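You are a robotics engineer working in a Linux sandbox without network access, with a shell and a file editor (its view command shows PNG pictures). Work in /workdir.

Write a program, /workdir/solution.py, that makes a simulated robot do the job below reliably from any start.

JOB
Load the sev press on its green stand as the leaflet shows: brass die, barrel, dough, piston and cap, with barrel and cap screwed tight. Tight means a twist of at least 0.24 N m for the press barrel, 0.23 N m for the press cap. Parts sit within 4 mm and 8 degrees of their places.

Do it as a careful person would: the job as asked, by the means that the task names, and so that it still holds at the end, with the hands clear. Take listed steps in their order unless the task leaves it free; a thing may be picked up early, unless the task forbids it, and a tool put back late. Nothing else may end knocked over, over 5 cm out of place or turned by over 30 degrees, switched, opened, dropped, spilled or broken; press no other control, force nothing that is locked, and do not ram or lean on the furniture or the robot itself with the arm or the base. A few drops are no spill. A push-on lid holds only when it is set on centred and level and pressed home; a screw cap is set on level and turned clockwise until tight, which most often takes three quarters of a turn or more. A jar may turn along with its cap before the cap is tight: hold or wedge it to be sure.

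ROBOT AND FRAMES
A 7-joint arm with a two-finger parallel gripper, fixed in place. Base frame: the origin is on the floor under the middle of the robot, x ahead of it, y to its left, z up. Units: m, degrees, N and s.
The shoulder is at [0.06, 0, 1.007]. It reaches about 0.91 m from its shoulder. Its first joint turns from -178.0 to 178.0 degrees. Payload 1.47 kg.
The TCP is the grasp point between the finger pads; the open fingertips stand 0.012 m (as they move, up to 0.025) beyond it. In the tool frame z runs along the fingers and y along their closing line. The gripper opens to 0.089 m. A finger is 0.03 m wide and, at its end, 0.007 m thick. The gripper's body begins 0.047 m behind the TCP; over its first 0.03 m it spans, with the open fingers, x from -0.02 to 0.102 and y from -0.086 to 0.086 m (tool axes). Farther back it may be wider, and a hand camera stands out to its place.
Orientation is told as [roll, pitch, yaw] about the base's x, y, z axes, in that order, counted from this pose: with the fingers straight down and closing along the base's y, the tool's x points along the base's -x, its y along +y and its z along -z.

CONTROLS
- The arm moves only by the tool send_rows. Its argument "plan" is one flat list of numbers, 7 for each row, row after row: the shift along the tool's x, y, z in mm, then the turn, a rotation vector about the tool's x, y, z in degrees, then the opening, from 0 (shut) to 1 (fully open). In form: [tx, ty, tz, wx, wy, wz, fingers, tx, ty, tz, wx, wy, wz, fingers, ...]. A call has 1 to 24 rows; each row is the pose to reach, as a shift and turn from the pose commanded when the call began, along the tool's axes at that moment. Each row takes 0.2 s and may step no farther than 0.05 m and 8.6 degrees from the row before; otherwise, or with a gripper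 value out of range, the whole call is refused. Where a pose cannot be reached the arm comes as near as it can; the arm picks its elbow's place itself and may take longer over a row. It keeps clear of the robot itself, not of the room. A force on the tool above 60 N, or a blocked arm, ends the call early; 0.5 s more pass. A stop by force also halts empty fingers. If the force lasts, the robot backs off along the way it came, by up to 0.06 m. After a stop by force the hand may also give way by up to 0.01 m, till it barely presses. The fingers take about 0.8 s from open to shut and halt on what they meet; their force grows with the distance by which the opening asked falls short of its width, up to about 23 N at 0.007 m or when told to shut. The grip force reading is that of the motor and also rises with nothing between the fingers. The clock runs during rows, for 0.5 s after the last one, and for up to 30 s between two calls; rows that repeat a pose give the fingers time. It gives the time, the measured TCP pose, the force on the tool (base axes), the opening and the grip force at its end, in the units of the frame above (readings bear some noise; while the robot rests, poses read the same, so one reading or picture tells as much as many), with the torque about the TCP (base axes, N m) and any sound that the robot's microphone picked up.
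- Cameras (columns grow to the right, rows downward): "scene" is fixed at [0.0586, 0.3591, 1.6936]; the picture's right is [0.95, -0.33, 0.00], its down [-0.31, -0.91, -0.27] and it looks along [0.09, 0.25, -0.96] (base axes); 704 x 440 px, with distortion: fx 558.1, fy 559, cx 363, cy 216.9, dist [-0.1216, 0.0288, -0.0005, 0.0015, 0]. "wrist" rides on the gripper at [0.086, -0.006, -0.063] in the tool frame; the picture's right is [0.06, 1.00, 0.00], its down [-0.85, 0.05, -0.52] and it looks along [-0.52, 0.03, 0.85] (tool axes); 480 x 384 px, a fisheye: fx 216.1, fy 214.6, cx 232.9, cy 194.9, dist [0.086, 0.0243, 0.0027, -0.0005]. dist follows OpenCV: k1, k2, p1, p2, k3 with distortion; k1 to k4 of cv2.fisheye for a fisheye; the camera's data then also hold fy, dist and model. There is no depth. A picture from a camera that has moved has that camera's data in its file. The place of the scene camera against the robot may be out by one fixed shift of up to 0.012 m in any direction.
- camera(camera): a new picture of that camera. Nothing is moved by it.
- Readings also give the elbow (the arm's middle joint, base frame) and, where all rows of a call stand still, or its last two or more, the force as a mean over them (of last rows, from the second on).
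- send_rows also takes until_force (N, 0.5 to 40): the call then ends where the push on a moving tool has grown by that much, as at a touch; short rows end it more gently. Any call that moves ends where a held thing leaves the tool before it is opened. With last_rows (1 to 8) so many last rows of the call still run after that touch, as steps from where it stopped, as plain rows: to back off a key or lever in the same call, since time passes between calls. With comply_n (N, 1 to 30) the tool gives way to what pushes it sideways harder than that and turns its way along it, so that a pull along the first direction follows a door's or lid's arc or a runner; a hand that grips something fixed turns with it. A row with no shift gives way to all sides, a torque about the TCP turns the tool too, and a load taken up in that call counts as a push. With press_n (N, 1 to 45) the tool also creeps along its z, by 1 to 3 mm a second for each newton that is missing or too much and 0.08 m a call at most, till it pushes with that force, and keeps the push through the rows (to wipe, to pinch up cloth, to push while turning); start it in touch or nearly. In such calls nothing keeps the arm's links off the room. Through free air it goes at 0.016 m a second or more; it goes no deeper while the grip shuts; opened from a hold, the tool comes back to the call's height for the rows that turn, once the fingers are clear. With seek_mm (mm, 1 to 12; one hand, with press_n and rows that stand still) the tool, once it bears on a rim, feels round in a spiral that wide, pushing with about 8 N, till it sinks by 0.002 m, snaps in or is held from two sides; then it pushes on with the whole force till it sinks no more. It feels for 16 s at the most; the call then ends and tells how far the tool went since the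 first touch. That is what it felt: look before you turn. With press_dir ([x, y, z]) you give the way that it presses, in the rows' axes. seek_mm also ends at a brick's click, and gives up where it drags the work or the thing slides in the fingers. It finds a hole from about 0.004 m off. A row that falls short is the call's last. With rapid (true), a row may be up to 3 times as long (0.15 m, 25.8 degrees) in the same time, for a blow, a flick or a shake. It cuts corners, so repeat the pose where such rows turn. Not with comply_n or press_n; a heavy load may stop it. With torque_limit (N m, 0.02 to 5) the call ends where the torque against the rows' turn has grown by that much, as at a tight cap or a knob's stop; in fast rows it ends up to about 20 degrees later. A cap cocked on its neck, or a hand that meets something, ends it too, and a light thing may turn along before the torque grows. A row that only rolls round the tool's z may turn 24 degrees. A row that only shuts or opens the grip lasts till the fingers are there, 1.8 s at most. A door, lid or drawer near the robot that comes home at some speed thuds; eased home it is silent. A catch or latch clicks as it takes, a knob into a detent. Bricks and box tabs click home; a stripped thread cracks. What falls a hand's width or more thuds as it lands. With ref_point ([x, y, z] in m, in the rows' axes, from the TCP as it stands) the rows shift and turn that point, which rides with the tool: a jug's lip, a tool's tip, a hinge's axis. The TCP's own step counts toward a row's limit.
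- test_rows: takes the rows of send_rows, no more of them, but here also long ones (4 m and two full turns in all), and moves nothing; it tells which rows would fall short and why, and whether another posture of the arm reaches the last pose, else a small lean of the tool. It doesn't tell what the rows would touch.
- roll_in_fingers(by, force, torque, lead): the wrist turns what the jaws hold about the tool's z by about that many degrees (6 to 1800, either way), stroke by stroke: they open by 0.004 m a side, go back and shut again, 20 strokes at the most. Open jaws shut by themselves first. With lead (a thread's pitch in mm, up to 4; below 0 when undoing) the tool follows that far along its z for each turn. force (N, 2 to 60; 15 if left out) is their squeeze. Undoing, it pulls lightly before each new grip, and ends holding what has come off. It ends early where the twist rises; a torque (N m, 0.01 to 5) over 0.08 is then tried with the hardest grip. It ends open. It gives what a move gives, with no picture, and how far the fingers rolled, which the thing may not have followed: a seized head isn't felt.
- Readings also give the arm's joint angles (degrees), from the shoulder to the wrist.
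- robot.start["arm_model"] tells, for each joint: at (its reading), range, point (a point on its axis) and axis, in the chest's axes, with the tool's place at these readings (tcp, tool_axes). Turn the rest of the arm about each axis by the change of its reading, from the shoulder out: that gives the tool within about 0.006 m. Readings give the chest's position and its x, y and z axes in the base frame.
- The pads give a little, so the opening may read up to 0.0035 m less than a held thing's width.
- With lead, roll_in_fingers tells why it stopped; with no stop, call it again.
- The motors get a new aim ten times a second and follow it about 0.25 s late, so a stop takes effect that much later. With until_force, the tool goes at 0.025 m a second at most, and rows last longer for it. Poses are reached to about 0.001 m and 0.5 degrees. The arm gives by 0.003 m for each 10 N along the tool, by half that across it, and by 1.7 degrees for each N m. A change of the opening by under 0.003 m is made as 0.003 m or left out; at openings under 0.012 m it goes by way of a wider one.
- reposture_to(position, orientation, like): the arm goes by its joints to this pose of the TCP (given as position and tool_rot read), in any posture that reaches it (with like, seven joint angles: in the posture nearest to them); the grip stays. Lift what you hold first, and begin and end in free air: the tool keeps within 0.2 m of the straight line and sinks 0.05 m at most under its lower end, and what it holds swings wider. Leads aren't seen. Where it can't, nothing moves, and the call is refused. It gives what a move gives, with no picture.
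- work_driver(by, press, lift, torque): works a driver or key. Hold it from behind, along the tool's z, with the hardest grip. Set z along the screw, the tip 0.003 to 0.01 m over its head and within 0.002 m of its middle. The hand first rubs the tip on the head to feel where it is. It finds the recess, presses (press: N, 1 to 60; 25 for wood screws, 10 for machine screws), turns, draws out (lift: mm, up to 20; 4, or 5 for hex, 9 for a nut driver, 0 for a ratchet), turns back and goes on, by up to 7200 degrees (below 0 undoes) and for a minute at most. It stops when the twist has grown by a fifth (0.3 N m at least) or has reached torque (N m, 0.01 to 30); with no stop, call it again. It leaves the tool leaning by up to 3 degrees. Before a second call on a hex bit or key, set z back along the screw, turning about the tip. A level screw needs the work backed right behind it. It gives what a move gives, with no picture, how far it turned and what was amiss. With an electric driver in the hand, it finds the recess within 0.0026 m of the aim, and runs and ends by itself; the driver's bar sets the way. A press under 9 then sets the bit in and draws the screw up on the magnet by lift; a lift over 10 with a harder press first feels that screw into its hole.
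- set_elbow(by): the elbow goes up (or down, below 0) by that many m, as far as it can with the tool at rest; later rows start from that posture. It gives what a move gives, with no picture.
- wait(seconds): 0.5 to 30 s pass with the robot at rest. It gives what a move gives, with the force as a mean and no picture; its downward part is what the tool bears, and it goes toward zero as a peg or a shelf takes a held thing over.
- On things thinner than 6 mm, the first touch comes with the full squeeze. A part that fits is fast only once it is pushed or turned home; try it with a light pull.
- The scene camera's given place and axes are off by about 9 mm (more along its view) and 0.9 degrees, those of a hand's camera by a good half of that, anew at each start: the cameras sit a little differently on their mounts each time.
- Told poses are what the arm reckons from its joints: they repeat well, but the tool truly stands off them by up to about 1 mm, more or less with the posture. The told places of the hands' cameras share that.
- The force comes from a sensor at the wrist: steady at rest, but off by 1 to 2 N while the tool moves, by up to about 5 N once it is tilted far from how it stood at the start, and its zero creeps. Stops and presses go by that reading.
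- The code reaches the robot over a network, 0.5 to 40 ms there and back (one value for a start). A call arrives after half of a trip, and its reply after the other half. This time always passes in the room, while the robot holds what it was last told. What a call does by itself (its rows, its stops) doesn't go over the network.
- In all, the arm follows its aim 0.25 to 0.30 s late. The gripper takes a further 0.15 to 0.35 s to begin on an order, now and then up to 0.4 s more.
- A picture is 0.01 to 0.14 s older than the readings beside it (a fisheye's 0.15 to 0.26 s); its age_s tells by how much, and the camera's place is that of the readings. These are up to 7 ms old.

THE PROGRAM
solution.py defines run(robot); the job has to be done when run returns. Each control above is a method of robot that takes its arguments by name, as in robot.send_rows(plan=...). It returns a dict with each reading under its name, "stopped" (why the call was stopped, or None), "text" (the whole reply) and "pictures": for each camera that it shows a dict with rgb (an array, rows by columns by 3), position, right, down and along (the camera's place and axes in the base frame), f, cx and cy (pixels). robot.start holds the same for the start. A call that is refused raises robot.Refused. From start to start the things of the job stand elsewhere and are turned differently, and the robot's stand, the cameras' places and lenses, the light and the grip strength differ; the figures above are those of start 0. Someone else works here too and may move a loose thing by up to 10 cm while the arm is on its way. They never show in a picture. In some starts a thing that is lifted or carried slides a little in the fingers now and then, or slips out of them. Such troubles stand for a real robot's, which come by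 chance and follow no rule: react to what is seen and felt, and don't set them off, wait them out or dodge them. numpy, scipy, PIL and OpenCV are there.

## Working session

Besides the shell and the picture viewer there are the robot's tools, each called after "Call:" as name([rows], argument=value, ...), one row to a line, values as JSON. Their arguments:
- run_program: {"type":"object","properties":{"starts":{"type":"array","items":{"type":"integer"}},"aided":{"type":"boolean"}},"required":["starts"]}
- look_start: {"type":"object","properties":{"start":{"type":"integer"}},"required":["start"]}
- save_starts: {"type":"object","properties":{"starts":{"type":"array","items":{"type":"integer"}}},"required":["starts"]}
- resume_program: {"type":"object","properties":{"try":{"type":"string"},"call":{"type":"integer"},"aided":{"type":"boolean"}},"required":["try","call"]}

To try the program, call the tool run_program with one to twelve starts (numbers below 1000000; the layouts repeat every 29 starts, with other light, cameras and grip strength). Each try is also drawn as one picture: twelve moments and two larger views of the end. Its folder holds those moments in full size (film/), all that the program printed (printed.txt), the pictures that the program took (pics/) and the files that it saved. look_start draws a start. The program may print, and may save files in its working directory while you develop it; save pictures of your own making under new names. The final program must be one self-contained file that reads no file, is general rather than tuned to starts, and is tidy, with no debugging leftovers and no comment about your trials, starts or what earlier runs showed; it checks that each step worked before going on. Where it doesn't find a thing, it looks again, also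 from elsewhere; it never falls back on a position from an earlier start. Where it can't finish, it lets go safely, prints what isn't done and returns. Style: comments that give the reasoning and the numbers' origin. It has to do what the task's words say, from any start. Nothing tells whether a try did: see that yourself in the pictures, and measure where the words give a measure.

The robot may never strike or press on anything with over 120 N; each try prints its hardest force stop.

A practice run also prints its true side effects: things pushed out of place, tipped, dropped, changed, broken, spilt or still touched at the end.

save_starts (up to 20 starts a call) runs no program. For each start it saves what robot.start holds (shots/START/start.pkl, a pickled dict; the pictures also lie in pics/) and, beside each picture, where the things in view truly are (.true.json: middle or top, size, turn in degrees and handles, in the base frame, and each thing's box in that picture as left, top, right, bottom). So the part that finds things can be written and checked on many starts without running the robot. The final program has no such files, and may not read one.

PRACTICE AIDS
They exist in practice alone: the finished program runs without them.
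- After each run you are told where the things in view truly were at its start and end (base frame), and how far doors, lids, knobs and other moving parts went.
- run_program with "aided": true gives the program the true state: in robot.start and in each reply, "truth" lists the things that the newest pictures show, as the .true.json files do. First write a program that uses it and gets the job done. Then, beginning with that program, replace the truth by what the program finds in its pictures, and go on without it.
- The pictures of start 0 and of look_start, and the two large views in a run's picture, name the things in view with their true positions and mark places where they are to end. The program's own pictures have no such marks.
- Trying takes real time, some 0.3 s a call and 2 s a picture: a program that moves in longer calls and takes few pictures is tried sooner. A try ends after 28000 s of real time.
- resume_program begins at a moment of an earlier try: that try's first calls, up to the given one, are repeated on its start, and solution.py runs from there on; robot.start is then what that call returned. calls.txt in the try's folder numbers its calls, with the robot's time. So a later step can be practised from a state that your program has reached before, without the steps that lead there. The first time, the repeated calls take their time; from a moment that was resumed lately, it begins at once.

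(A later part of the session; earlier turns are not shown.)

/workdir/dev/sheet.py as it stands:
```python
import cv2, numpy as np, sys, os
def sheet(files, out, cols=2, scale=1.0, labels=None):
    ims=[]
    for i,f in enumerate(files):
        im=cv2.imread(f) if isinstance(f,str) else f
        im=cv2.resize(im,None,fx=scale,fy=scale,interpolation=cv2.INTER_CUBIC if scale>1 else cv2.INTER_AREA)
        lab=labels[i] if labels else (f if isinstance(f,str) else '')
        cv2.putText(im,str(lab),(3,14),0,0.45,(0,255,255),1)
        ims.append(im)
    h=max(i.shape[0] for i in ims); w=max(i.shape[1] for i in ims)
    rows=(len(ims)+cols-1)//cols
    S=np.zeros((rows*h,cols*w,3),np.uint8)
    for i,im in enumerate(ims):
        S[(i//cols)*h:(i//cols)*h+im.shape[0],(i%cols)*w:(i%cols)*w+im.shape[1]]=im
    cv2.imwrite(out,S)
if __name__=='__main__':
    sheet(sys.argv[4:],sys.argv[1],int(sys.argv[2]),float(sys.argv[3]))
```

```bash
cd /workdir && ls -la . src dev runs && cat src/*.py
```

```text
.:
total 60
drwxr-xr-x  8 agent agent  4096 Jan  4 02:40 .
drwxr-xr-x 22 root  root   4096 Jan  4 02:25 ..
drwxr-xr-x  2 agent agent  4096 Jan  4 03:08 dev
drwxr-xr-x  2 agent agent  4096 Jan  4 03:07 pics
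drwxr-xr-x 25 agent agent  4096 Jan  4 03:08 runs
drwxr-xr-x 41 agent agent  4096 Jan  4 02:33 shots
-rw-r--r--  1 agent agent 28302 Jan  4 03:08 solution.py
drwxr-xr-x  2 agent agent  4096 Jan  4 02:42 src
drwxr-xr-x  3 agent agent  4096 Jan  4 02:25 start0

dev:
total 80
drwxr-xr-x 2 agent agent 4096 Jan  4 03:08 .
drwxr-xr-x 8 agent agent 4096 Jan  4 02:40 ..
-rw-r--r-- 1 agent agent 2257 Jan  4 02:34 base0.py
-rw-r--r-- 1 agent agent 3481 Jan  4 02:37 base1.py
-rw-r--r-- 1 agent agent  531 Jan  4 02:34 cam.py
-rw-r--r-- 1 agent agent 5407 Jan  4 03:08 exp1.py
-rw-r--r-- 1 agent agent 4893 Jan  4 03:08 exparm.py
-rw-r--r-- 1 agent agent 1346 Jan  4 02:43 lib.py
-rw-r--r-- 1 agent agent  376 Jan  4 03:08 run1.py
-rw-r--r-- 1 agent agent  828 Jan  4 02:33 sheet.py
-rw-r--r-- 1 agent agent  327 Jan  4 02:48 show.py
-rw-r--r-- 1 agent agent  656 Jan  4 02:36 t0.py
-rw-r--r-- 1 agent agent  411 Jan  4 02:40 t1.py
-rw-r--r-- 1 agent agent 1094 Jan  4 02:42 t2.py
-rw-r--r-- 1 agent agent 1873 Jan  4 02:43 t3.py
-rw-r--r-- 1 agent agent  380 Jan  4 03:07 t4.py
-rw-r--r-- 1 agent agent  912 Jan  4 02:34 tab.py
-rw-r--r-- 1 agent agent 2119 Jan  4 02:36 v0.py

runs:
total 100
drwxr-xr-x 25 agent agent 4096 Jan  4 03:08 .
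drwxr-xr-x  8 agent agent 4096 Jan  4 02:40 ..
drwxr-xr-x  3 agent agent 4096 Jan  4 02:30 002_start1
drwxr-xr-x  4 agent agent 4096 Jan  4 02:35 004_start0
drwxr-xr-x  4 agent agent 4096 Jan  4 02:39 005_start0
drwxr-xr-x  4 agent agent 4096 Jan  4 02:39 005_start1
drwxr-xr-x  4 agent agent 4096 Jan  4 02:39 005_start11
drwxr-xr-x  4 agent agent 4096 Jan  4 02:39 005_start12
drwxr-xr-x  4 agent agent 4096 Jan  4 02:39 005_start13
drwxr-xr-x  4 agent agent 4096 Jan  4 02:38 005_start14
drwxr-xr-x  4 agent agent 4096 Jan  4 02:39 005_start15
drwxr-xr-x  4 agent agent 4096 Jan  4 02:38 005_start2
drwxr-xr-x  4 agent agent 4096 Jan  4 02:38 005_start21
drwxr-xr-x  4 agent agent 4096 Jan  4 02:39 005_start25
drwxr-xr-x  4 agent agent 4096 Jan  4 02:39 005_start5
drwxr-xr-x  4 agent agent 4096 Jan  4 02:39 005_start6
drwxr-xr-x  4 agent agent 4096 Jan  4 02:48 006_start7
drwxr-xr-x  4 agent agent 4096 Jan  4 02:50 007_start7
drwxr-xr-x  4 agent agent 4096 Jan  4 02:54 008_start7
drwxr-xr-x  4 agent agent 4096 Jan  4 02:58 009_start7
drwxr-xr-x  4 agent agent 4096 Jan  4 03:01 010_start7
drwxr-xr-x  4 agent agent 4096 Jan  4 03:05 011_start7
drwxr-xr-x  4 agent agent 4096 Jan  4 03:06 012_start7
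drwxr-xr-x  4 agent agent 4096 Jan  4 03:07 013_start7
drwxr-xr-x  4 agent agent 4096 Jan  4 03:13 014_start7

src:
total 36
drwxr-xr-x 2 agent agent 4096 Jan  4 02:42 .
drwxr-xr-x 8 agent agent 4096 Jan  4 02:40 ..
-rw-r--r-- 1 agent agent  186 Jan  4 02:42 00_head.py
-rw-r--r-- 1 agent agent 2386 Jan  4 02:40 10_geometry.py
-rw-r--r-- 1 agent agent 4867 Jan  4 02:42 20_view.py
-rw-r--r-- 1 agent agent 7607 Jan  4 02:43 30_shape.py
-rw-r--r-- 1 agent agent 2580 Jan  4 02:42 40_stand.py
"""Load the sev press."""
import itertools

import cv2
import numpy as np
from scipy import ndimage
from scipy.optimize import least_squares
from scipy.spatial.transform import Rotation


# ---------------------------------------------------------------- geometry

UP = np.array([0.0, 0.0, 1.0])
SHOULDER = np.array([0.06, 0.0, 1.007])
FINGERS_DOWN = np.diag([-1.0, 1.0, -1.0])  # the tool's axes at roll = pitch = yaw = 0
OPEN = 0.0888                              # the opening as it reads when fully open


def unit(v):
    return v / np.maximum(np.linalg.norm(v, axis=-1, keepdims=True), 1e-12)


def rot(axis, degrees):
    return Rotation.from_rotvec(unit(np.asarray(axis, float)) * np.radians(degrees)).as_matrix()


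def swing(a, b):
    """Rotation vector of the shortest turn from direction a to direction b."""
    cross = np.cross(a, b)
    if np.linalg.norm(cross) < 1e-9 and a @ b < 0:
        return unit(np.cross(a, [0.6, 0.8, 0.1])) * np.pi
    return unit(cross) * np.arctan2(np.linalg.norm(cross), a @ b)


def turned(rotvec):
    return Rotation.from_rotvec(rotvec).as_matrix()


def angle(a, b):
    return np.degrees(np.arccos(np.clip(a @ b, -1, 1)))


def wrap(degrees):
    return (degrees + 180) % 360 - 180


def heading(degrees):
    return np.array([np.cos(np.radians(degrees)), np.sin(np.radians(degrees)), 0.0])


def azimuth(v):
    return np.degrees(np.arctan2(v[1], v[0]))


def bearing(p):
    """Direction in which a point lies from the shoulder."""
    return azimuth(p - SHOULDER)


def flat(v):
    """Length of a vector as seen from above."""
    return np.linalg.norm(np.asarray(v)[..., :2], axis=-1)


def at_height(p, z):
    return np.array([p[0], p[1], z])


def attitude(camera_side, lean=0.0, toward=0.0):
    """Tool axes: camera on the given side, fingers swung by `lean` toward an azimuth."""
    return rot(heading(toward - 90), lean) @ rot(UP, camera_side - 180) @ FINGERS_DOWN


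def lean_and_side(R):
    """Inverse of attitude(): the swing as a rotation vector, and the camera's side."""
    lean = swing(-UP, R[:, 2])
    return lean, azimuth(turned(-lean) @ R[:, 0])


def tip_reach(width):
    """How far the fingertips stand beyond the TCP.

    They ride on swinging links, so they follow an arc from 12 mm (open) to 25 mm (shut).
    """
    return 0.025 - 0.013 * (np.clip(width, 0, OPEN) / OPEN) ** 2.6


def level_grid(centre, half, step, z):
    g = np.arange(-half, half + step / 2, step)
    x, y = np.meshgrid(centre[0] + g, centre[1] + g, indexing="ij")
    return np.stack([x, y, np.full_like(x, z)], -1)


# ---------------------------------------------------------------- pictures

def lookup(image, uv):
    """Bilinear samples of an image at pixel positions; zero outside it."""
    points = uv.reshape(-1, 2).astype(np.float32)
    count = len(points)
    padded = np.zeros((count // 1024 + 1, 1024, 2), np.float32)  # remap wants a modest 2-D map
    padded.reshape(-1, 2)[:count] = points
    out = cv2.remap(image, padded, None, cv2.INTER_LINEAR)
    return out.reshape((-1,) + image.shape[2:])[:count].reshape(uv.shape[:-1] + image.shape[2:])


class View:
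    """One picture with its camera. `hand` is the tool's (position, axes, opening) in it."""

    def __init__(self, picture, hand=None, mount=np.zeros(6)):
        self.lens = picture
        self.hand = hand
        self.told_p = np.array(picture["position"], float)
        self.told_axes = Rotation.from_matrix(
            np.array([picture["right"], picture["down"], picture["along"]], float)).as_matrix()
        self.rgb = np.asarray(picture["rgb"], np.float32)
        # In logarithms, exposure and colour cast are mere offsets. Hue counts for more than
        # brightness, because shadows and glints change mainly the latter.
        r, g, b = np.moveaxis(np.log(cv2.GaussianBlur(self.rgb, (0, 0), 0.7) + 15), -1, 0)
        self.colour = np.stack([0.25 * (r + g + b), (r + g) / 2 - b, 1.2 * (r - g)], -1)
        self.slope = [cv2.Sobel(self.colour, -1, *d, scale=0.125) for d in ((1, 0), (0, 1))]
        self.remount(mount)
        self.mask_hand()

    def remount(self, mount):
        """Correct the told camera pose by a shift and a rotation vector in camera axes."""
        self.p = self.told_p + mount[:3] @ self.told_axes
        self.axes = turned(mount[3:]) @ self.told_axes

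    def project(self, points):
        x, y, z = np.moveaxis((points - self.p) @ self.axes.T, -1, 0)
        k = self.lens["dist"]
        if self.lens["model"] == "fisheye":
            r = np.hypot(x, y) + 1e-12
            t = np.arctan2(r, z)
            t2 = t * t
            gain = t * (1 + t2 * (k[0] + t2 * (k[1] + t2 * (k[2] + t2 * k[3]))))
            gain = np.where(t < 1.4, gain, 9.0) / r  # beyond the lens's field: off the picture
            u, v = x * gain, y * gain
        else:
            x, y = x / np.maximum(z, 1e-3), y / np.maximum(z, 1e-3)
            r2 = np.minimum(x * x + y * y, 1.5)
            gain = 1 + r2 * (k[0] + r2 * (k[1] + r2 * k[4]))
            u = x * gain + 2 * k[2] * x * y + k[3] * (r2 + 2 * x * x)
            v = y * gain + 2 * k[3] * x * y + k[2] * (r2 + 2 * y * y)
        return np.stack([self.lens["cx"] + self.lens["f"] * u,
                         self.lens["cy"] + self.lens["fy"] * v], -1)

    def mask_hand(self):
        """Mark the pixels that show the room: not the hand, nor the fisheye's black corners."""
        rows, columns = self.rgb.shape[:2]
        self.clear = np.zeros((rows, columns), np.float32)
        self.clear[2:-2, 2:-2] = 1
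        if self.hand is None:
            return
        v, u = np.mgrid[:rows, :columns]
        self.clear[np.hypot(u - self.lens["cx"], v - self.lens["cy"]) > 0.53 * columns] = 0
        p, R, width = self.hand
        for low, high in hand_boxes(width)[:5]:
            corners = box_points(low - 0.002, high + 0.002, 0.015)
            uv = self.project(p + corners @ R.T)
            uv = uv[np.abs(uv - [columns / 2, rows / 2]).max(1) < columns]
            if len(uv) > 2:
                cv2.fillConvexPoly(self.clear, cv2.convexHull(uv.round().astype(np.int32)), 0)

    def contrast(self, uv, normal):
        """Change of colour per pixel across an edge with the given normal."""
        return (lookup(self.slope[0], uv) * normal[..., :1]
                + lookup(self.slope[1], uv) * normal[..., 1:])

    def trace(self, points, tangents):
        """Pixels and edge normals of outline points, and which of them are in plain sight."""
        uv = self.project(points)
        along = unit(self.project(points + 2e-4 * tangents) - uv)
        return uv, along[..., ::-1] * [1, -1], lookup(self.clear, uv) > 0.99


def box_points(low, high, step):
    """Points all over the surface of a box."""
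    ticks = [np.linspace(a, b, int(np.ceil((b - a) / step)) + 1) for a, b in zip(low, high)]
    points = np.stack(np.meshgrid(*ticks), -1).reshape(-1, 3)
    return points[((points == low) | (points == high)).any(1)]


def hand_boxes(width):
    y = width / 2
    tip = tip_reach(width)
    boxes = []
    for low, high in (((-0.016, y, tip - 0.05), (0.016, y + 0.011, tip)),
                      ((-0.02, y * 0.6, tip - 0.10), (0.02, y + 0.042, tip - 0.045))):
        boxes += [(low, high), ((low[0], -high[1], low[2]), (high[0], -low[1], high[2]))]
    boxes += [((-0.038, -0.055, -0.15), (0.038, 0.055, -0.056))]
    return [(np.array(low), np.array(high)) for low, high in boxes]


# ---------------------------------------------------------------- shapes

# Every part is a stack of tubes round its own z axis: (from z, to z, outer radius, bore
# radius) in mm, for a press whose barrel is 100 mm long. The whole set is scaled by one
# factor, which is measured on the stand. The cap's last tube is its handle, along x.
TUBES = {
    "stand": [(0, 4.3, 61.3, 0), (66, 66.3, 34.4, 19.4), (66.3, 81.9, 34.4, 28)],
    "die": [(0, 4, 25.6, 0)],
    "barrel": [(0, 99.5, 25.3, 23.3)],
    "dough": [(1, 64, 21.1, 0)],
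    "piston": [(0, 9.5, 22.2, 0), (9.5, 30.8, 7.4, 0)],
    "cap": [(0, 14.2, 29, 26.2), (14.2, 14.5, 29, 0), (14.5, 27.7, 8.5, 0), (27.7, 84, 4.5, 0),
            (-34.2, 34.2, 6.8, 0)],
}
HANDLE_HEIGHT = [89]


class Part:
    """A shape at a place: p is the middle of its foot, R its axes."""

    def __init__(self, kind, p, R, scale):
        self.kind, self.p, self.R, self.scale = kind, np.array(p, float), R, scale
        self.axis = R[:, 2]

    def point(self, height):
        """The point of the axis at a height given in the drawing's mm."""
        return self.p + self.axis * height * self.scale / 1000

    def tubes(self):
        """(origin, axes, from z, to z, radius, bore) of each tube, in the base frame."""
        for i, tube in enumerate(TUBES[self.kind]):
            sizes = np.array(tube) * self.scale / 1000
            if (self.kind, i) == ("cap", 4):
                yield (self.point(HANDLE_HEIGHT[0]), self.R[:, [1, 2, 0]], *sizes)
            else:
                yield (self.p, self.R, *sizes)

    def outline(self, eye, spacing=3):
        """Points and tangents of all rims, and of the tubes' sides as seen from `eye`."""
        points, tangents = [], []
        for drawn, (p, R, z0, z1, radius, bore) in zip(DRAWN[self.kind], self.tubes()):
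            local, along = [], []
            for r, nominal in ((radius, drawn[2]), (bore, drawn[3])):
                a = np.linspace(0, 2 * np.pi, int(2 * np.pi * nominal / spacing), endpoint=False)
                cos, sin = np.cos(a), np.sin(a)
                for z in (z0, z1):
                    local.append(np.stack([r * cos, r * sin, 0 * a + z], 1))
                    along.append(np.stack([-sin, cos, 0 * a], 1))
            e = (eye - p) @ R
            graze = np.arccos(min(1, radius / max(flat(e), 1e-9)))
            z = np.linspace(z0, z1, int((drawn[1] - drawn[0]) / spacing) + 2)[1:-1]
            for sign in (1, -1):
                a = np.arctan2(e[1], e[0]) + sign * graze
                local.append(np.stack([0 * z + radius * np.cos(a), 0 * z + radius * np.sin(a), z], 1))
                along.append(np.tile(sign * UP, (len(z), 1)))
            points.append(p + np.vstack(local) @ R.T)
            tangents.append(np.vstack(along) @ R.T)
        return np.vstack(points), np.vstack(tangents)

    def hides(self, points, eye, grow=-0.0002):
        """Whether the line from each point to the eye passes through this part."""
        hidden = np.zeros(points.shape[:-1], bool)
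        for p, R, z0, z1, radius, bore in self.tubes():
            start = (points - p) @ R
            ray = (eye - p) @ R - start + 1e-12
            a = ray[..., 0] ** 2 + ray[..., 1] ** 2
            mid = -(ray[..., 0] * start[..., 0] + ray[..., 1] * start[..., 1]) / a
            miss = start[..., 0] ** 2 + start[..., 1] ** 2 - a * mid ** 2
            outer = np.sqrt(np.maximum((radius + grow) ** 2 - miss, 0) / a)
            inner = np.sqrt(np.maximum((bore - grow) ** 2 - miss, 0) / a) if bore else 0
            t0 = (z0 - grow - start[..., 2]) / ray[..., 2]
            t1 = (z1 + grow - start[..., 2]) / ray[..., 2]
            enter = np.maximum(np.maximum(np.minimum(t0, t1), mid - outer), 0)
            leave = np.minimum(np.minimum(np.maximum(t0, t1), mid + outer), 1)
            hidden |= (enter < leave) & ((enter < mid - inner) | (leave > mid + inner))
        return hidden

    def distance(self, points):
        """Distance of points from the part, its bores taken as filled; below 0 inside."""
        nearest = np.full(points.shape[:-1], np.inf)
        for p, R, z0, z1, radius, _ in self.tubes():
            local = (points - p) @ R
            side = flat(local) - radius
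            end = np.maximum(z0 - local[..., 2], local[..., 2] - z1)
            outside = np.hypot(np.maximum(side, 0), np.maximum(end, 0))
            nearest = np.minimum(nearest, outside + np.minimum(np.maximum(side, end), 0))
        return nearest
DRAWN={k:list(v) for k,v in TUBES.items()}; DRAWN['stand'][2]=(66,82,34,0)


def sighted(part, view, others, spacing=3):
    """Indices, pixels and normals of the outline points that a view can show."""
    points, tangents = part.outline(view.p, spacing)
    uv, normal, shown = view.trace(points, tangents)
    shown &= ~part.hides(points, view.p)
    for other in others:
        shown &= ~other.hides(points, view.p)
    return np.flatnonzero(shown), uv[shown], normal[shown]


def find_edges(view, uv, normal, reach):
    """Offset in pixels and strength of the best edge within `reach` along each normal."""
    offsets = np.arange(-reach - 0.5, reach + 0.75, 0.5)
    across = view.contrast(uv[:, None] + offsets[:, None] * normal[:, None], normal[:, None])
    strength = ndimage.gaussian_filter1d(np.linalg.norm(across, axis=-1), 0.8, axis=1, mode="nearest")
    left, mid, right = strength[:, :-2], strength[:, 1:-1], strength[:, 2:]
    merit = np.sqrt(mid) * (mid >= left) * (mid > right) * np.exp(-0.7 * (offsets[1:-1] / reach) ** 2)
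    best = np.arange(len(uv)), merit.argmax(1)
    bend = np.minimum(left[best] - 2 * mid[best] + right[best], -1e-9)
    shift = np.clip(0.25 * (left[best] - right[best]) / bend, -0.25, 0.25)  # top of a parabola
    return offsets[1:-1][best[1]] + shift, mid[best] * (merit[best] > 0)


def fit(build, spread, views, others=(), reaches=(6, 4, 3, 2, 1.5, 1.5)):
    """Move a model's outline onto the edges in several views at once.

    build(x) gives the part for the parameters x, which are expected within `spread` of
    zero. Each round pairs outline points with edges and takes robust Gauss-Newton steps.
    Returns the parameters.
    """
    spread = np.array(spread, float)
    x = np.zeros(len(spread))
    for reach in reaches:
        part = build(x * spread)
        seen = [sighted(part, view, others) for view in views]
        edges = [find_edges(v, uv, normal, reach) for v, (_, uv, normal) in zip(views, seen)]
        offset, strength = (np.concatenate(column) for column in zip(*edges))
        columns = []
        for nudge in 0.01 * np.eye(len(x)):
            part = build((x + nudge) * spread)
            columns.append(np.concatenate([
                ((v.project(part.outline(v.p)[0][index]) - uv) * normal).sum(1) / 0.01
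                for v, (index, uv, normal) in zip(views, seen)]))
        J = np.array(columns).T
        step = np.zeros(len(x))
        for _ in range(6):
            weight = np.minimum(strength / 0.05, 1) / (1 + ((offset - J @ step) / (0.3 * reach)) ** 2)
            step = np.linalg.solve(J.T * weight @ J + np.eye(len(x)), J.T * weight @ offset - x)
        x += step
    return x * spread


def support(part, views, others=()):
    """Share of the visible outline that lies on an edge, to within a pixel."""
    hits = []
    for view in views:
        _, uv, normal = sighted(part, view, others)
        offset, strength = find_edges(view, uv, normal, 2)
        hits.append((np.abs(offset) < 1) * np.clip(strength / 0.02 - 0.5, 0, 1))
    hits = np.concatenate(hits)
    return hits.sum() / (len(hits) + 5)


# ---------------------------------------------------------------- the stand

TABLE_GUESS = 0.745  # table height, good to 2 cm; it only starts the search
RING_TOP = 76


def stand_likeness(view, centre, half, step):
    """Map of how much each place looks like a green disc with a brass ring above it."""
    hue = view.colour - np.median(view.colour[(view.clear > 0) & (view.rgb.max(2) > 30)], 0)
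    green = np.clip((-hue[..., 2] - 0.10) / 0.15, 0, 1) * view.clear
    brass = np.clip((hue[..., 1] - 0.10) / 0.25, 0, 1) * view.clear
    grid = level_grid(centre, half, step, TABLE_GUESS)
    green = lookup(green, view.project(grid + 0.005 * UP))
    brass = lookup(brass, view.project(grid + 0.07 * UP))

    def mean(image, inner, outer):
        r = flat(level_grid((0, 0), np.ceil(outer / step) * step, step, 0))
        ring = ((r >= inner) & (r <= outer)).astype(np.float32)
        return cv2.filter2D(image, -1, ring / ring.sum())

    base = mean(green, 0, 0.056) - mean(green, 0.068, 0.085)
    ring = mean(brass, 0.024, 0.033) - (mean(brass, 0, 0.014) + mean(brass, 0.042, 0.05)) / 2
    return grid, np.maximum(base, 0) * np.maximum(ring, 0)


def peaks(score, size, floor, most):
    """Indices of the highest local maxima of a map."""
    found = np.argwhere((score == ndimage.maximum_filter(score, size)) & (score > floor))
    return sorted(map(tuple, found), key=lambda index: -score[index])[:most]


def calibrate(views, rough):
    """Find the stand and the wrist camera's true mounting together.

    The stand is bolted down, so whatever it seems to move between views from all sides
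    is the camera's error. Parameters: stand shift (3), scale (1), mount (6).
    """
    spread = np.array([0.03, 0.03, 0.01, 0.06] + [0.005] * 3 + [0.01] * 3)

    def build(x):
        for view in views:
            view.remount(x[4:])
        return Part("stand", rough + x[:3], np.eye(3), 1 + x[3])

    # The colour blobs bring the model within a few pixels, from where the edges take over.
    build(0 * spread)
    blobs = []
    for view in views:
        grid, score = stand_likeness(view, rough, 0.14, 0.002)
        blobs.append(view.project(grid.reshape(-1, 3)[score.argmax()] + 0.07 * UP))

    def misses(x):
        ring = build(x * spread).point(70)
        return np.concatenate([x] + [(v.project(ring) - uv) / 2 for v, uv in zip(views, blobs)])

    first = least_squares(misses, 0 * spread, loss="soft_l1").x * spread
    x = first + fit(lambda x: build(first + x), spread, views, reaches=(10, 8, 6, 4, 3, 2, 2, 1.5, 1.5))
    return build(x), x[4:]
```

```bash
cd /workdir && cat dev/exparm.py dev/exp1.py dev/run1.py dev/lib.py dev/show.py
```

```text
import pickle
R0=FINGERS_DOWN; Rot=Rotation; split=lean_and_side
def from_rpy(rpy): return Rot.from_euler('xyz', rpy, degrees=True).as_matrix() @ R0
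NAMES={'die':'brass sev die','barrel':'press barrel','dough':'gram flour dough','piston':'press piston','cap':'press cap'}
HH={'die':4,'barrel':100,'dough':66,'piston':31,'cap':96.3}
np.set_printoptions(precision=4,suppress=True,linewidth=180)
import builtins
LOG=open('log.txt','w')
def print(*a): builtins.print(*a,file=LOG,flush=True)
class Arm:
    def __init__(s, robot):
        s.r=robot; s.take(robot.start); s.g=min(1,s.last['grip_width']/OPEN); s.log=[]
    def take(s, o):
        s.last=o; s.p=np.array(o['position'],float); s.R=from_rpy(o['tool_rot']); s.w=o['grip_width']; s.f=np.array(o['wrist_force']); return o
    def rows(s, poses):
        out=[]
        for p,R,g in poses:
            out+=list(s.R.T@(p-s.p)*1000)+list(Rot.from_matrix(s.R.T@R).as_rotvec(degrees=True))+[g]
        return [float(v) for v in out]
    def send(s, poses, **kw):
        o=s.take(s.r.send_rows(plan=s.rows(poses), **kw)); s.g=poses[-1][2]; return o
    def path(s,p,R,g,step,turn):
        w0,a0=split(s.R); w1,a1=split(R); b0,b1=bearing(s.p),bearing(p)
        j7=s.last['joint angles'][6]
        a0=b0-j7+wrap(a0-b0+j7); a1=b1+wrap(a1-b1)
        if abs(wrap(a1-a0))<20: a1=a0+wrap(a1-a0)
        n=max(1,int(np.ceil(max(np.linalg.norm(p-s.p)/step,(abs(a1-a0)+np.degrees(np.linalg.norm(w1-w0)))/turn))))
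        return [(s.p+(p-s.p)*t, Rot.from_rotvec(w0+(w1-w0)*t).as_matrix()@rot(UP,a0+(a1-a0)*t-180)@R0, g) for t in np.arange(1,n+1)/n]
    def move(s, p=None, R=None, w=None, step=0.04, turn=8, hold=0, **kw):
        p=s.p if p is None else np.array(p,float); R=s.R if R is None else R; g=s.g if w is None else min(1,w/OPEN)
        for _ in range(6):
            ps=s.path(p,R,g,step,turn); ps+=ps[-1:]*hold
            o=s.send(ps[:24],**kw)
            if o['stopped']: print('STOP',o['stopped'][:50]); break
            if len(ps)<=24: break
        if np.linalg.norm(s.p-p)>0.005 and not kw: print('SHORT',np.round(p,3),s.p,o['joint angles'])
        return o
    def exact(s,p,R=None,**kw):
        R=s.R if R is None else R
        s.move(p,R,**kw); return s.move(p,R,hold=2)
    def grip(s,w,hold=0,**kw): return s.send([(s.p,s.R,min(1,w/OPEN))]*(1+hold),**kw)
    def pic(s,tag='',cam='wrist'):
        o=s.r.camera(camera=cam); c=dict(o['pictures'][cam]); c['tag']=tag; c['tp']=s.p.copy(); c['tR']=s.R.copy(); c['w']=s.w; c['truth']=o.get('truth'); s.log.append(c); return o
    def save(s): pickle.dump(s.log,open('views.pkl','wb'))
    def say(s,t=''):
        o=s.last; print(t,o['position'],o['tool_rot'],'F',o['wrist_force'],'T',o['torque'],'w',o['grip_width'],o['gripper_force'],(o['stopped'] or '')[:90], {k:v for k,v in o.items() if k not in KN and not k.startswith('stopped')} or '')
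KN={'mean force','position','tool_rot','wrist_force','torque','grip_width','gripper_force','stopped','text','t','joint angles','elbow','chest position','chest axes','pictures','truth','arm_model',"joints allow a turn about the tool's z of"}

def view(a,tag=''):
    o=a.pic(tag); v=View(o['pictures']['wrist'],(a.p,a.R,a.w),a.mount)
    for t in o.get('truth') or []: a.T[t['name']]=t
    return v
def tr(a,k):
    t=a.T[NAMES[k]]; return (t['centre'],t['yaw'],t['tilt'],t['foot_top_z'])
def setup(robot):
    a=Arm(robot); a.mount=np.zeros(6); a.T={t['name']:t for t in robot.start['truth']}
    g,sc=stand_likeness(View(robot.start['pictures']['scene']),SHOULDER,0.8,0.004); S=g.reshape(-1,3)[sc.argmax()]; b=bearing(S)
    W=[]
    a.move(S-0.08*heading(b)+0.31*UP,attitude(b+70,25,b+70),hold=3); W.append(view(a,'over'))
    for k in (140,50,-50,-140):
        a.move(S+0.16*UP,attitude(b+k),hold=3); W.append(view(a,'ring'))
    a.move(S+0.15*UP-0.03*heading(b-70),attitude(b-70,28,b-70),hold=3); W.append(view(a,'lean'))
    a.st,a.mount=calibrate(W,S); print('stand',a.st.p,a.st.scale,a.mount,'ring top',a.st.point(82)); a.W=W
    return a
def see(a,kind):
    t=a.T[NAMES[kind]]; P=at_height(t['centre'],a.st.p[2]); bb=bearing(P); W=[]; st=a.st
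    a.move(at_height(a.p,1.0)); a.move(at_height(P-0.05*heading(bb),1.0),attitude(bb-55,20,bb))
    for k in (-55,55):
        a.move(P+0.2*UP-0.05*heading(bb),attitude(bb+k,20,bb),hold=3); W.append(view(a,kind))
    t=a.T[NAMES[kind]]
    Rs=[np.eye(3)]
    if kind=='barrel': Rs=[rot(UP,t['yaw']+a)@rot([1,0,0],90) for a in range(0,180,10)]
    if kind=='cap': Rs=[rot(UP,t['yaw']+a)@rot([1,0,0],t['tilt']) for a in (0,180)]
    p=max([Part(kind,np.array(t['centre'])-R[:,2]*HH[kind]*st.scale/2000,R,st.scale) for R in Rs],key=lambda p:support(p,W,[st]))
    build=lambda x: Part(kind,p.p+x[:3],turned(x[3:6])@p.R,p.scale)
    q=build(fit(build,[.003,.003,.0001]+[.1 if kind=='cap' else 1e-4]*2+[.1],W,[st])); print('saw',kind,q.point(HH[kind]/2),q.axis,tr(a,kind)); return q
def do_die(a):
    st=a.st; b=bearing(st.p)
    d=see(a,'die'); az=a.T['die rest']['yaw']+90; az=b+(az-b+90)%180-90; w=0.051*st.scale
    G=d.p+UP*(tip_reach(w)-0.001); R=attitude(az)
    a.exact(G+0.04*UP,R,w=w+0.016); view(a,'pre'); a.exact(G,R); a.grip(0,hold=1); a.say('grip'); a.exact(G+0.12*UP,R); view(a,'held'); print(tr(a,'die'),a.p)
    top=st.point(82); R=attitude(b+40)
    a.exact(top+UP*(tip_reach(w)+0.008),R); view(a,'above'); print(tr(a,'die'),a.p)
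    a.move(top+UP*(tip_reach(w)-0.008),R,step=0.001,until_force=3); a.say('touch'); view(a,'touch'); print(tr(a,'die'),a.p)
    a.grip(w+0.012,hold=3); a.say('rel'); a.move(a.p+0.04*UP,hold=2); view(a,'in'); print(tr(a,'die'))
def do_barrel(a,sg=1,looks=False):
    st=a.st; b=bearing(st.p); top=st.point(82)
    d=see(a,'barrel'); c=d.point(50); up=sg*(d.axis if d.axis@heading(b)<0 else -d.axis); w=0.051*st.scale
    if looks:
        for k in (90,-90):
            az=azimuth(up)+k; a.move(c+0.15*UP,attitude(az,20,az)); a.exact(c+0.045*UP-0.02*heading(az),attitude(az,20,az)); view(a,'side')
            for e in (1,-1):
                a.exact(c+0.045*UP-0.03*heading(az)+e*0.05*up,attitude(az,30,az)); view(a,'end')
            a.move(c+0.15*UP)
    az=azimuth(-up); R=attitude(az,35,az) if sg>0 else attitude(az+180,15,az)
    G=c-R[:,2]*0.003
    a.exact(G+0.1*UP,R,w=0.08); view(a,'pre'); a.exact(G,R); a.grip(0,hold=1); a.say('grip'); view(a,'grip'); a.exact(G+0.2*UP,R); view(a,'held'); a.say('held'); print(tr(a,'barrel'))
    foot=R.T@(c-up*0.05*st.scale-G); R2=turned(swing(up,UP))@R; R2=rot(UP,b+50-azimuth(R2[:,2]))@R2
    P=top-R2@foot
    a.move(P+0.06*UP,R2); a.exact(P+0.008*UP,R2); view(a,'above'); a.say('above'); print(tr(a,'barrel'),a.last['joint angles'],P)
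    a.move(P-0.015*UP,R2,step=0.001,until_force=5); a.say('touch'); view(a,'touch'); print(tr(a,'barrel'))
    a.grip(0.085,hold=2); a.move(a.p-R2[:,2]*0.07,hold=2); view(a,'rel'); print(tr(a,'barrel'))
    R=attitude(b+100); a.move(top+0.16*UP,R,hold=2); view(a,'top'); a.exact(top+0.085*UP*st.scale,R); a.grip(0,hold=1); a.say('grip'); view(a,'g'); print(tr(a,'barrel'))
    for i in range(3):
        o=a.take(a.r.roll_in_fingers(by=360,force=23,torque=0.4,lead=2)); a.say('roll'); view(a,'roll'); print(tr(a,'barrel'),o['t'])
        if o['stopped']: break
    a.grip(0.085); a.move(top+0.18*UP,R,hold=2); view(a,'top'); print(tr(a,'barrel'),tr(a,'die'))
def screw(a,kind,P,lim,wopen,az0,n=18):
    for i in range(10):
        a.exact(P,attitude(az0),w=wopen); a.grip(0,hold=1); a.say('gr')
        o=a.send([(a.p,rot(UP,-10*k)@a.R,0) for k in range(1,n+1)],torque_limit=lim); a.say('stroke'); view(a); print(tr(a,kind))
        if o['stopped']:
            for j in range(2):
                o=a.send([(a.p,rot(UP,-1.5*k)@a.R,0) for k in range(1,25)],torque_limit=0.2+0.2*j); a.say('more'); view(a); print(tr(a,kind))
            a.grip(wopen); break
        a.grip(wopen)
        if kind=='cap': a.move(P+0.04*UP); a.move(R=attitude(az0))
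def do_dough(a):
    st=a.st; b=bearing(st.p); top=st.point(173.5); d=see(a,'dough'); w=0.0425*st.scale; bb=bearing(d.p)
    R=attitude(bb+90); G=d.point(50)+UP*tip_reach(w)
    a.exact(G+0.06*UP,R,w=0.07); a.exact(G,R)
    for dw in (1,0,-1,-2,-3):
        a.grip(w+0.008); a.grip(w+dw/1000,hold=3); a.say('ask %.4f'%(w+dw/1000))
        if a.last['gripper_force']>3: break
    a.exact(at_height(G,top[2]+0.1),R); a.say('held'); view(a,'held'); print(tr(a,'dough'))
    P=top+G-d.p; a.exact(P+0.01*UP,R); view(a,'above'); print(tr(a,'dough'))
    a.move(P-0.06*UP,step=0.003,until_force=2); a.say('down'); view(a,'down'); print(tr(a,'dough'))
    a.grip(w+0.012,hold=3); a.say('rel'); a.move(a.p+0.04*UP,hold=2); view(a,'in'); print(tr(a,'dough'))
def do_piston(a):
    st=a.st; b=bearing(st.p); top=st.point(173.5); d=see(a,'piston'); w=0.015*st.scale; bb=bearing(d.p)
    R=attitude(bb-50); G=d.point(15)+UP*tip_reach(w)
    a.exact(G+0.2*UP,R,w=0.04); a.exact(G,R); a.grip(0,hold=1); a.say('grip')
    a.exact(at_height(G,top[2]+0.07),R); a.say('held'); view(a,'held'); print(tr(a,'piston'))
    P=top+G-d.p; a.exact(P+0.01*UP,R); view(a,'above'); print(tr(a,'piston'))
    a.move(P-0.04*UP,step=0.0022,until_force=3); a.say('down'); view(a,'down'); print(tr(a,'piston'))
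    a.grip(w+0.004,hold=3); a.say('rel'); a.move(a.p+0.06*UP,hold=2); view(a,'in'); print(tr(a,'piston'))
def do_cap(a):
    st=a.st; b=bearing(st.p); top=st.point(173.5); d=see(a,'cap'); up=d.axis
    az=azimuth(-up); R=attitude(az,40,az); G=d.point(48)-R[:,2]*0.017
    a.move(G+0.22*UP,R,w=0.035); a.exact(G+0.06*UP,R); view(a,'pre'); a.exact(G,R); a.say('at'); a.grip(0,hold=1); a.say('grip'); view(a,'grip'); a.exact(G+0.28*UP,R); view(a,'held'); a.say('held'); print(tr(a,'cap'))
    foot=R.T@(d.p-G); R2=turned(swing(up,UP))@R; R2=rot(UP,b+50-azimuth(R2[:,2]))@R2; P=top-R2@foot
    a.move(P+0.05*UP,R2); a.exact(P+0.008*UP,R2); view(a,'above'); a.say('above'); print(tr(a,'cap'),a.last['joint angles'],P)
    a.move(P-0.015*UP,R2,step=0.001,until_force=4); a.say('touch'); view(a,'touch'); print(tr(a,'cap'))
    a.grip(0.035,hold=2); a.move(a.p-unit(R2[:,2]*[1,1,0])*0.08,hold=2); view(a,'rel'); print(tr(a,'cap'))
    a.move(a.p+0.12*UP); az=tr(a,'cap')[1]; az=b+(az-b)%180; a.move(top+0.16*UP,attitude(az),hold=2); view(a,'top')
    screw(a,'cap',at_height(top,tr(a,'cap')[3][1]+0.005),0.15,0.035,az)
    a.move(a.p+0.06*UP)
def run(robot):
    a=Arm(robot); a.mount=np.array([-0.0046,0.0017,0.0047,0.0048,-0.0039,-0.0049]); a.T={}; a.st=st=Part('stand',[0.2158,0.5307,0.7428],np.eye(3),1.048); b=bearing(st.p); view(a)
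    try:
        screw(a,'barrel',at_height(st.p,0.915),0.15,0.075,b+120,24); a.move(a.p+0.08*UP,w=OPEN,hold=2); view(a); do_dough(a); do_piston(a); do_cap(a)
    finally: a.save()
import sys,pickle,glob,time,os
sys.path.insert(0,'/workdir/dev')
from sheet import sheet
exec(''.join(open(f).read() for f in sorted(glob.glob('/workdir/src/*.py'))))
np.set_printoptions(precision=4,suppress=True,linewidth=180)
def load(d):
    V=pickle.load(open(d+'/views.pkl','rb')); T={}; out=[]
    for c in V:
        v=View(c,(c['tp'],c['tR'],c['w']) if 'tp' in c and c['model']=='fisheye' else None); v.tag=c['tag']; out.append(v)
        for t in c.get('truth') or []: T.setdefault(t['name'],t)
    return out,T
def draw(v,parts,centre=None,half=80,zoom=3,mask=False,dots=True):
    im=v.rgb.astype(np.uint8)[...,::-1].copy()
    if mask: im[v.clear<0.5,2]=140
    c=v.project(parts[0].point(TUBES[parts[0].kind][-1][1]*0.6) if centre is None else centre) if half else np.array([240,192])
    hx,hy=(half,half) if half else (240,192)
    M=np.array([[zoom,0,-(c[0]-hx)*zoom],[0,zoom,-(c[1]-hy)*zoom]],float)
    im=cv2.warpAffine(im,M,(int(2*hx*zoom),int(2*hy*zoom)),flags=cv2.INTER_CUBIC)
    for p in parts if dots else []:
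        _,uv,_=sighted(p,v,[q for q in parts if q is not p])
        for u in uv: cv2.circle(im,tuple(np.round((M@np.r_[u,1])*4).astype(int)),3,(255,0,255),-1,cv2.LINE_AA,2)
    return im
NAMES={'die':'brass sev die','barrel':'press barrel','dough':'gram flour dough','piston':'press piston','cap':'press cap'}
import sys,pickle; from sheet import *
V=pickle.load(open(sys.argv[1]+'/views.pkl','rb'))
if len(sys.argv)<3: print([(i,v['tag']) for i,v in enumerate(V)])
else:
    I=[int(i) for i in sys.argv[2].split(',')]; sheet([V[i]['rgb'][...,::-1].copy() for i in I],'pics/a.png',min(4,len(I)),1.0,['%d %s'%(i,V[i]['tag']) for i in I])
```

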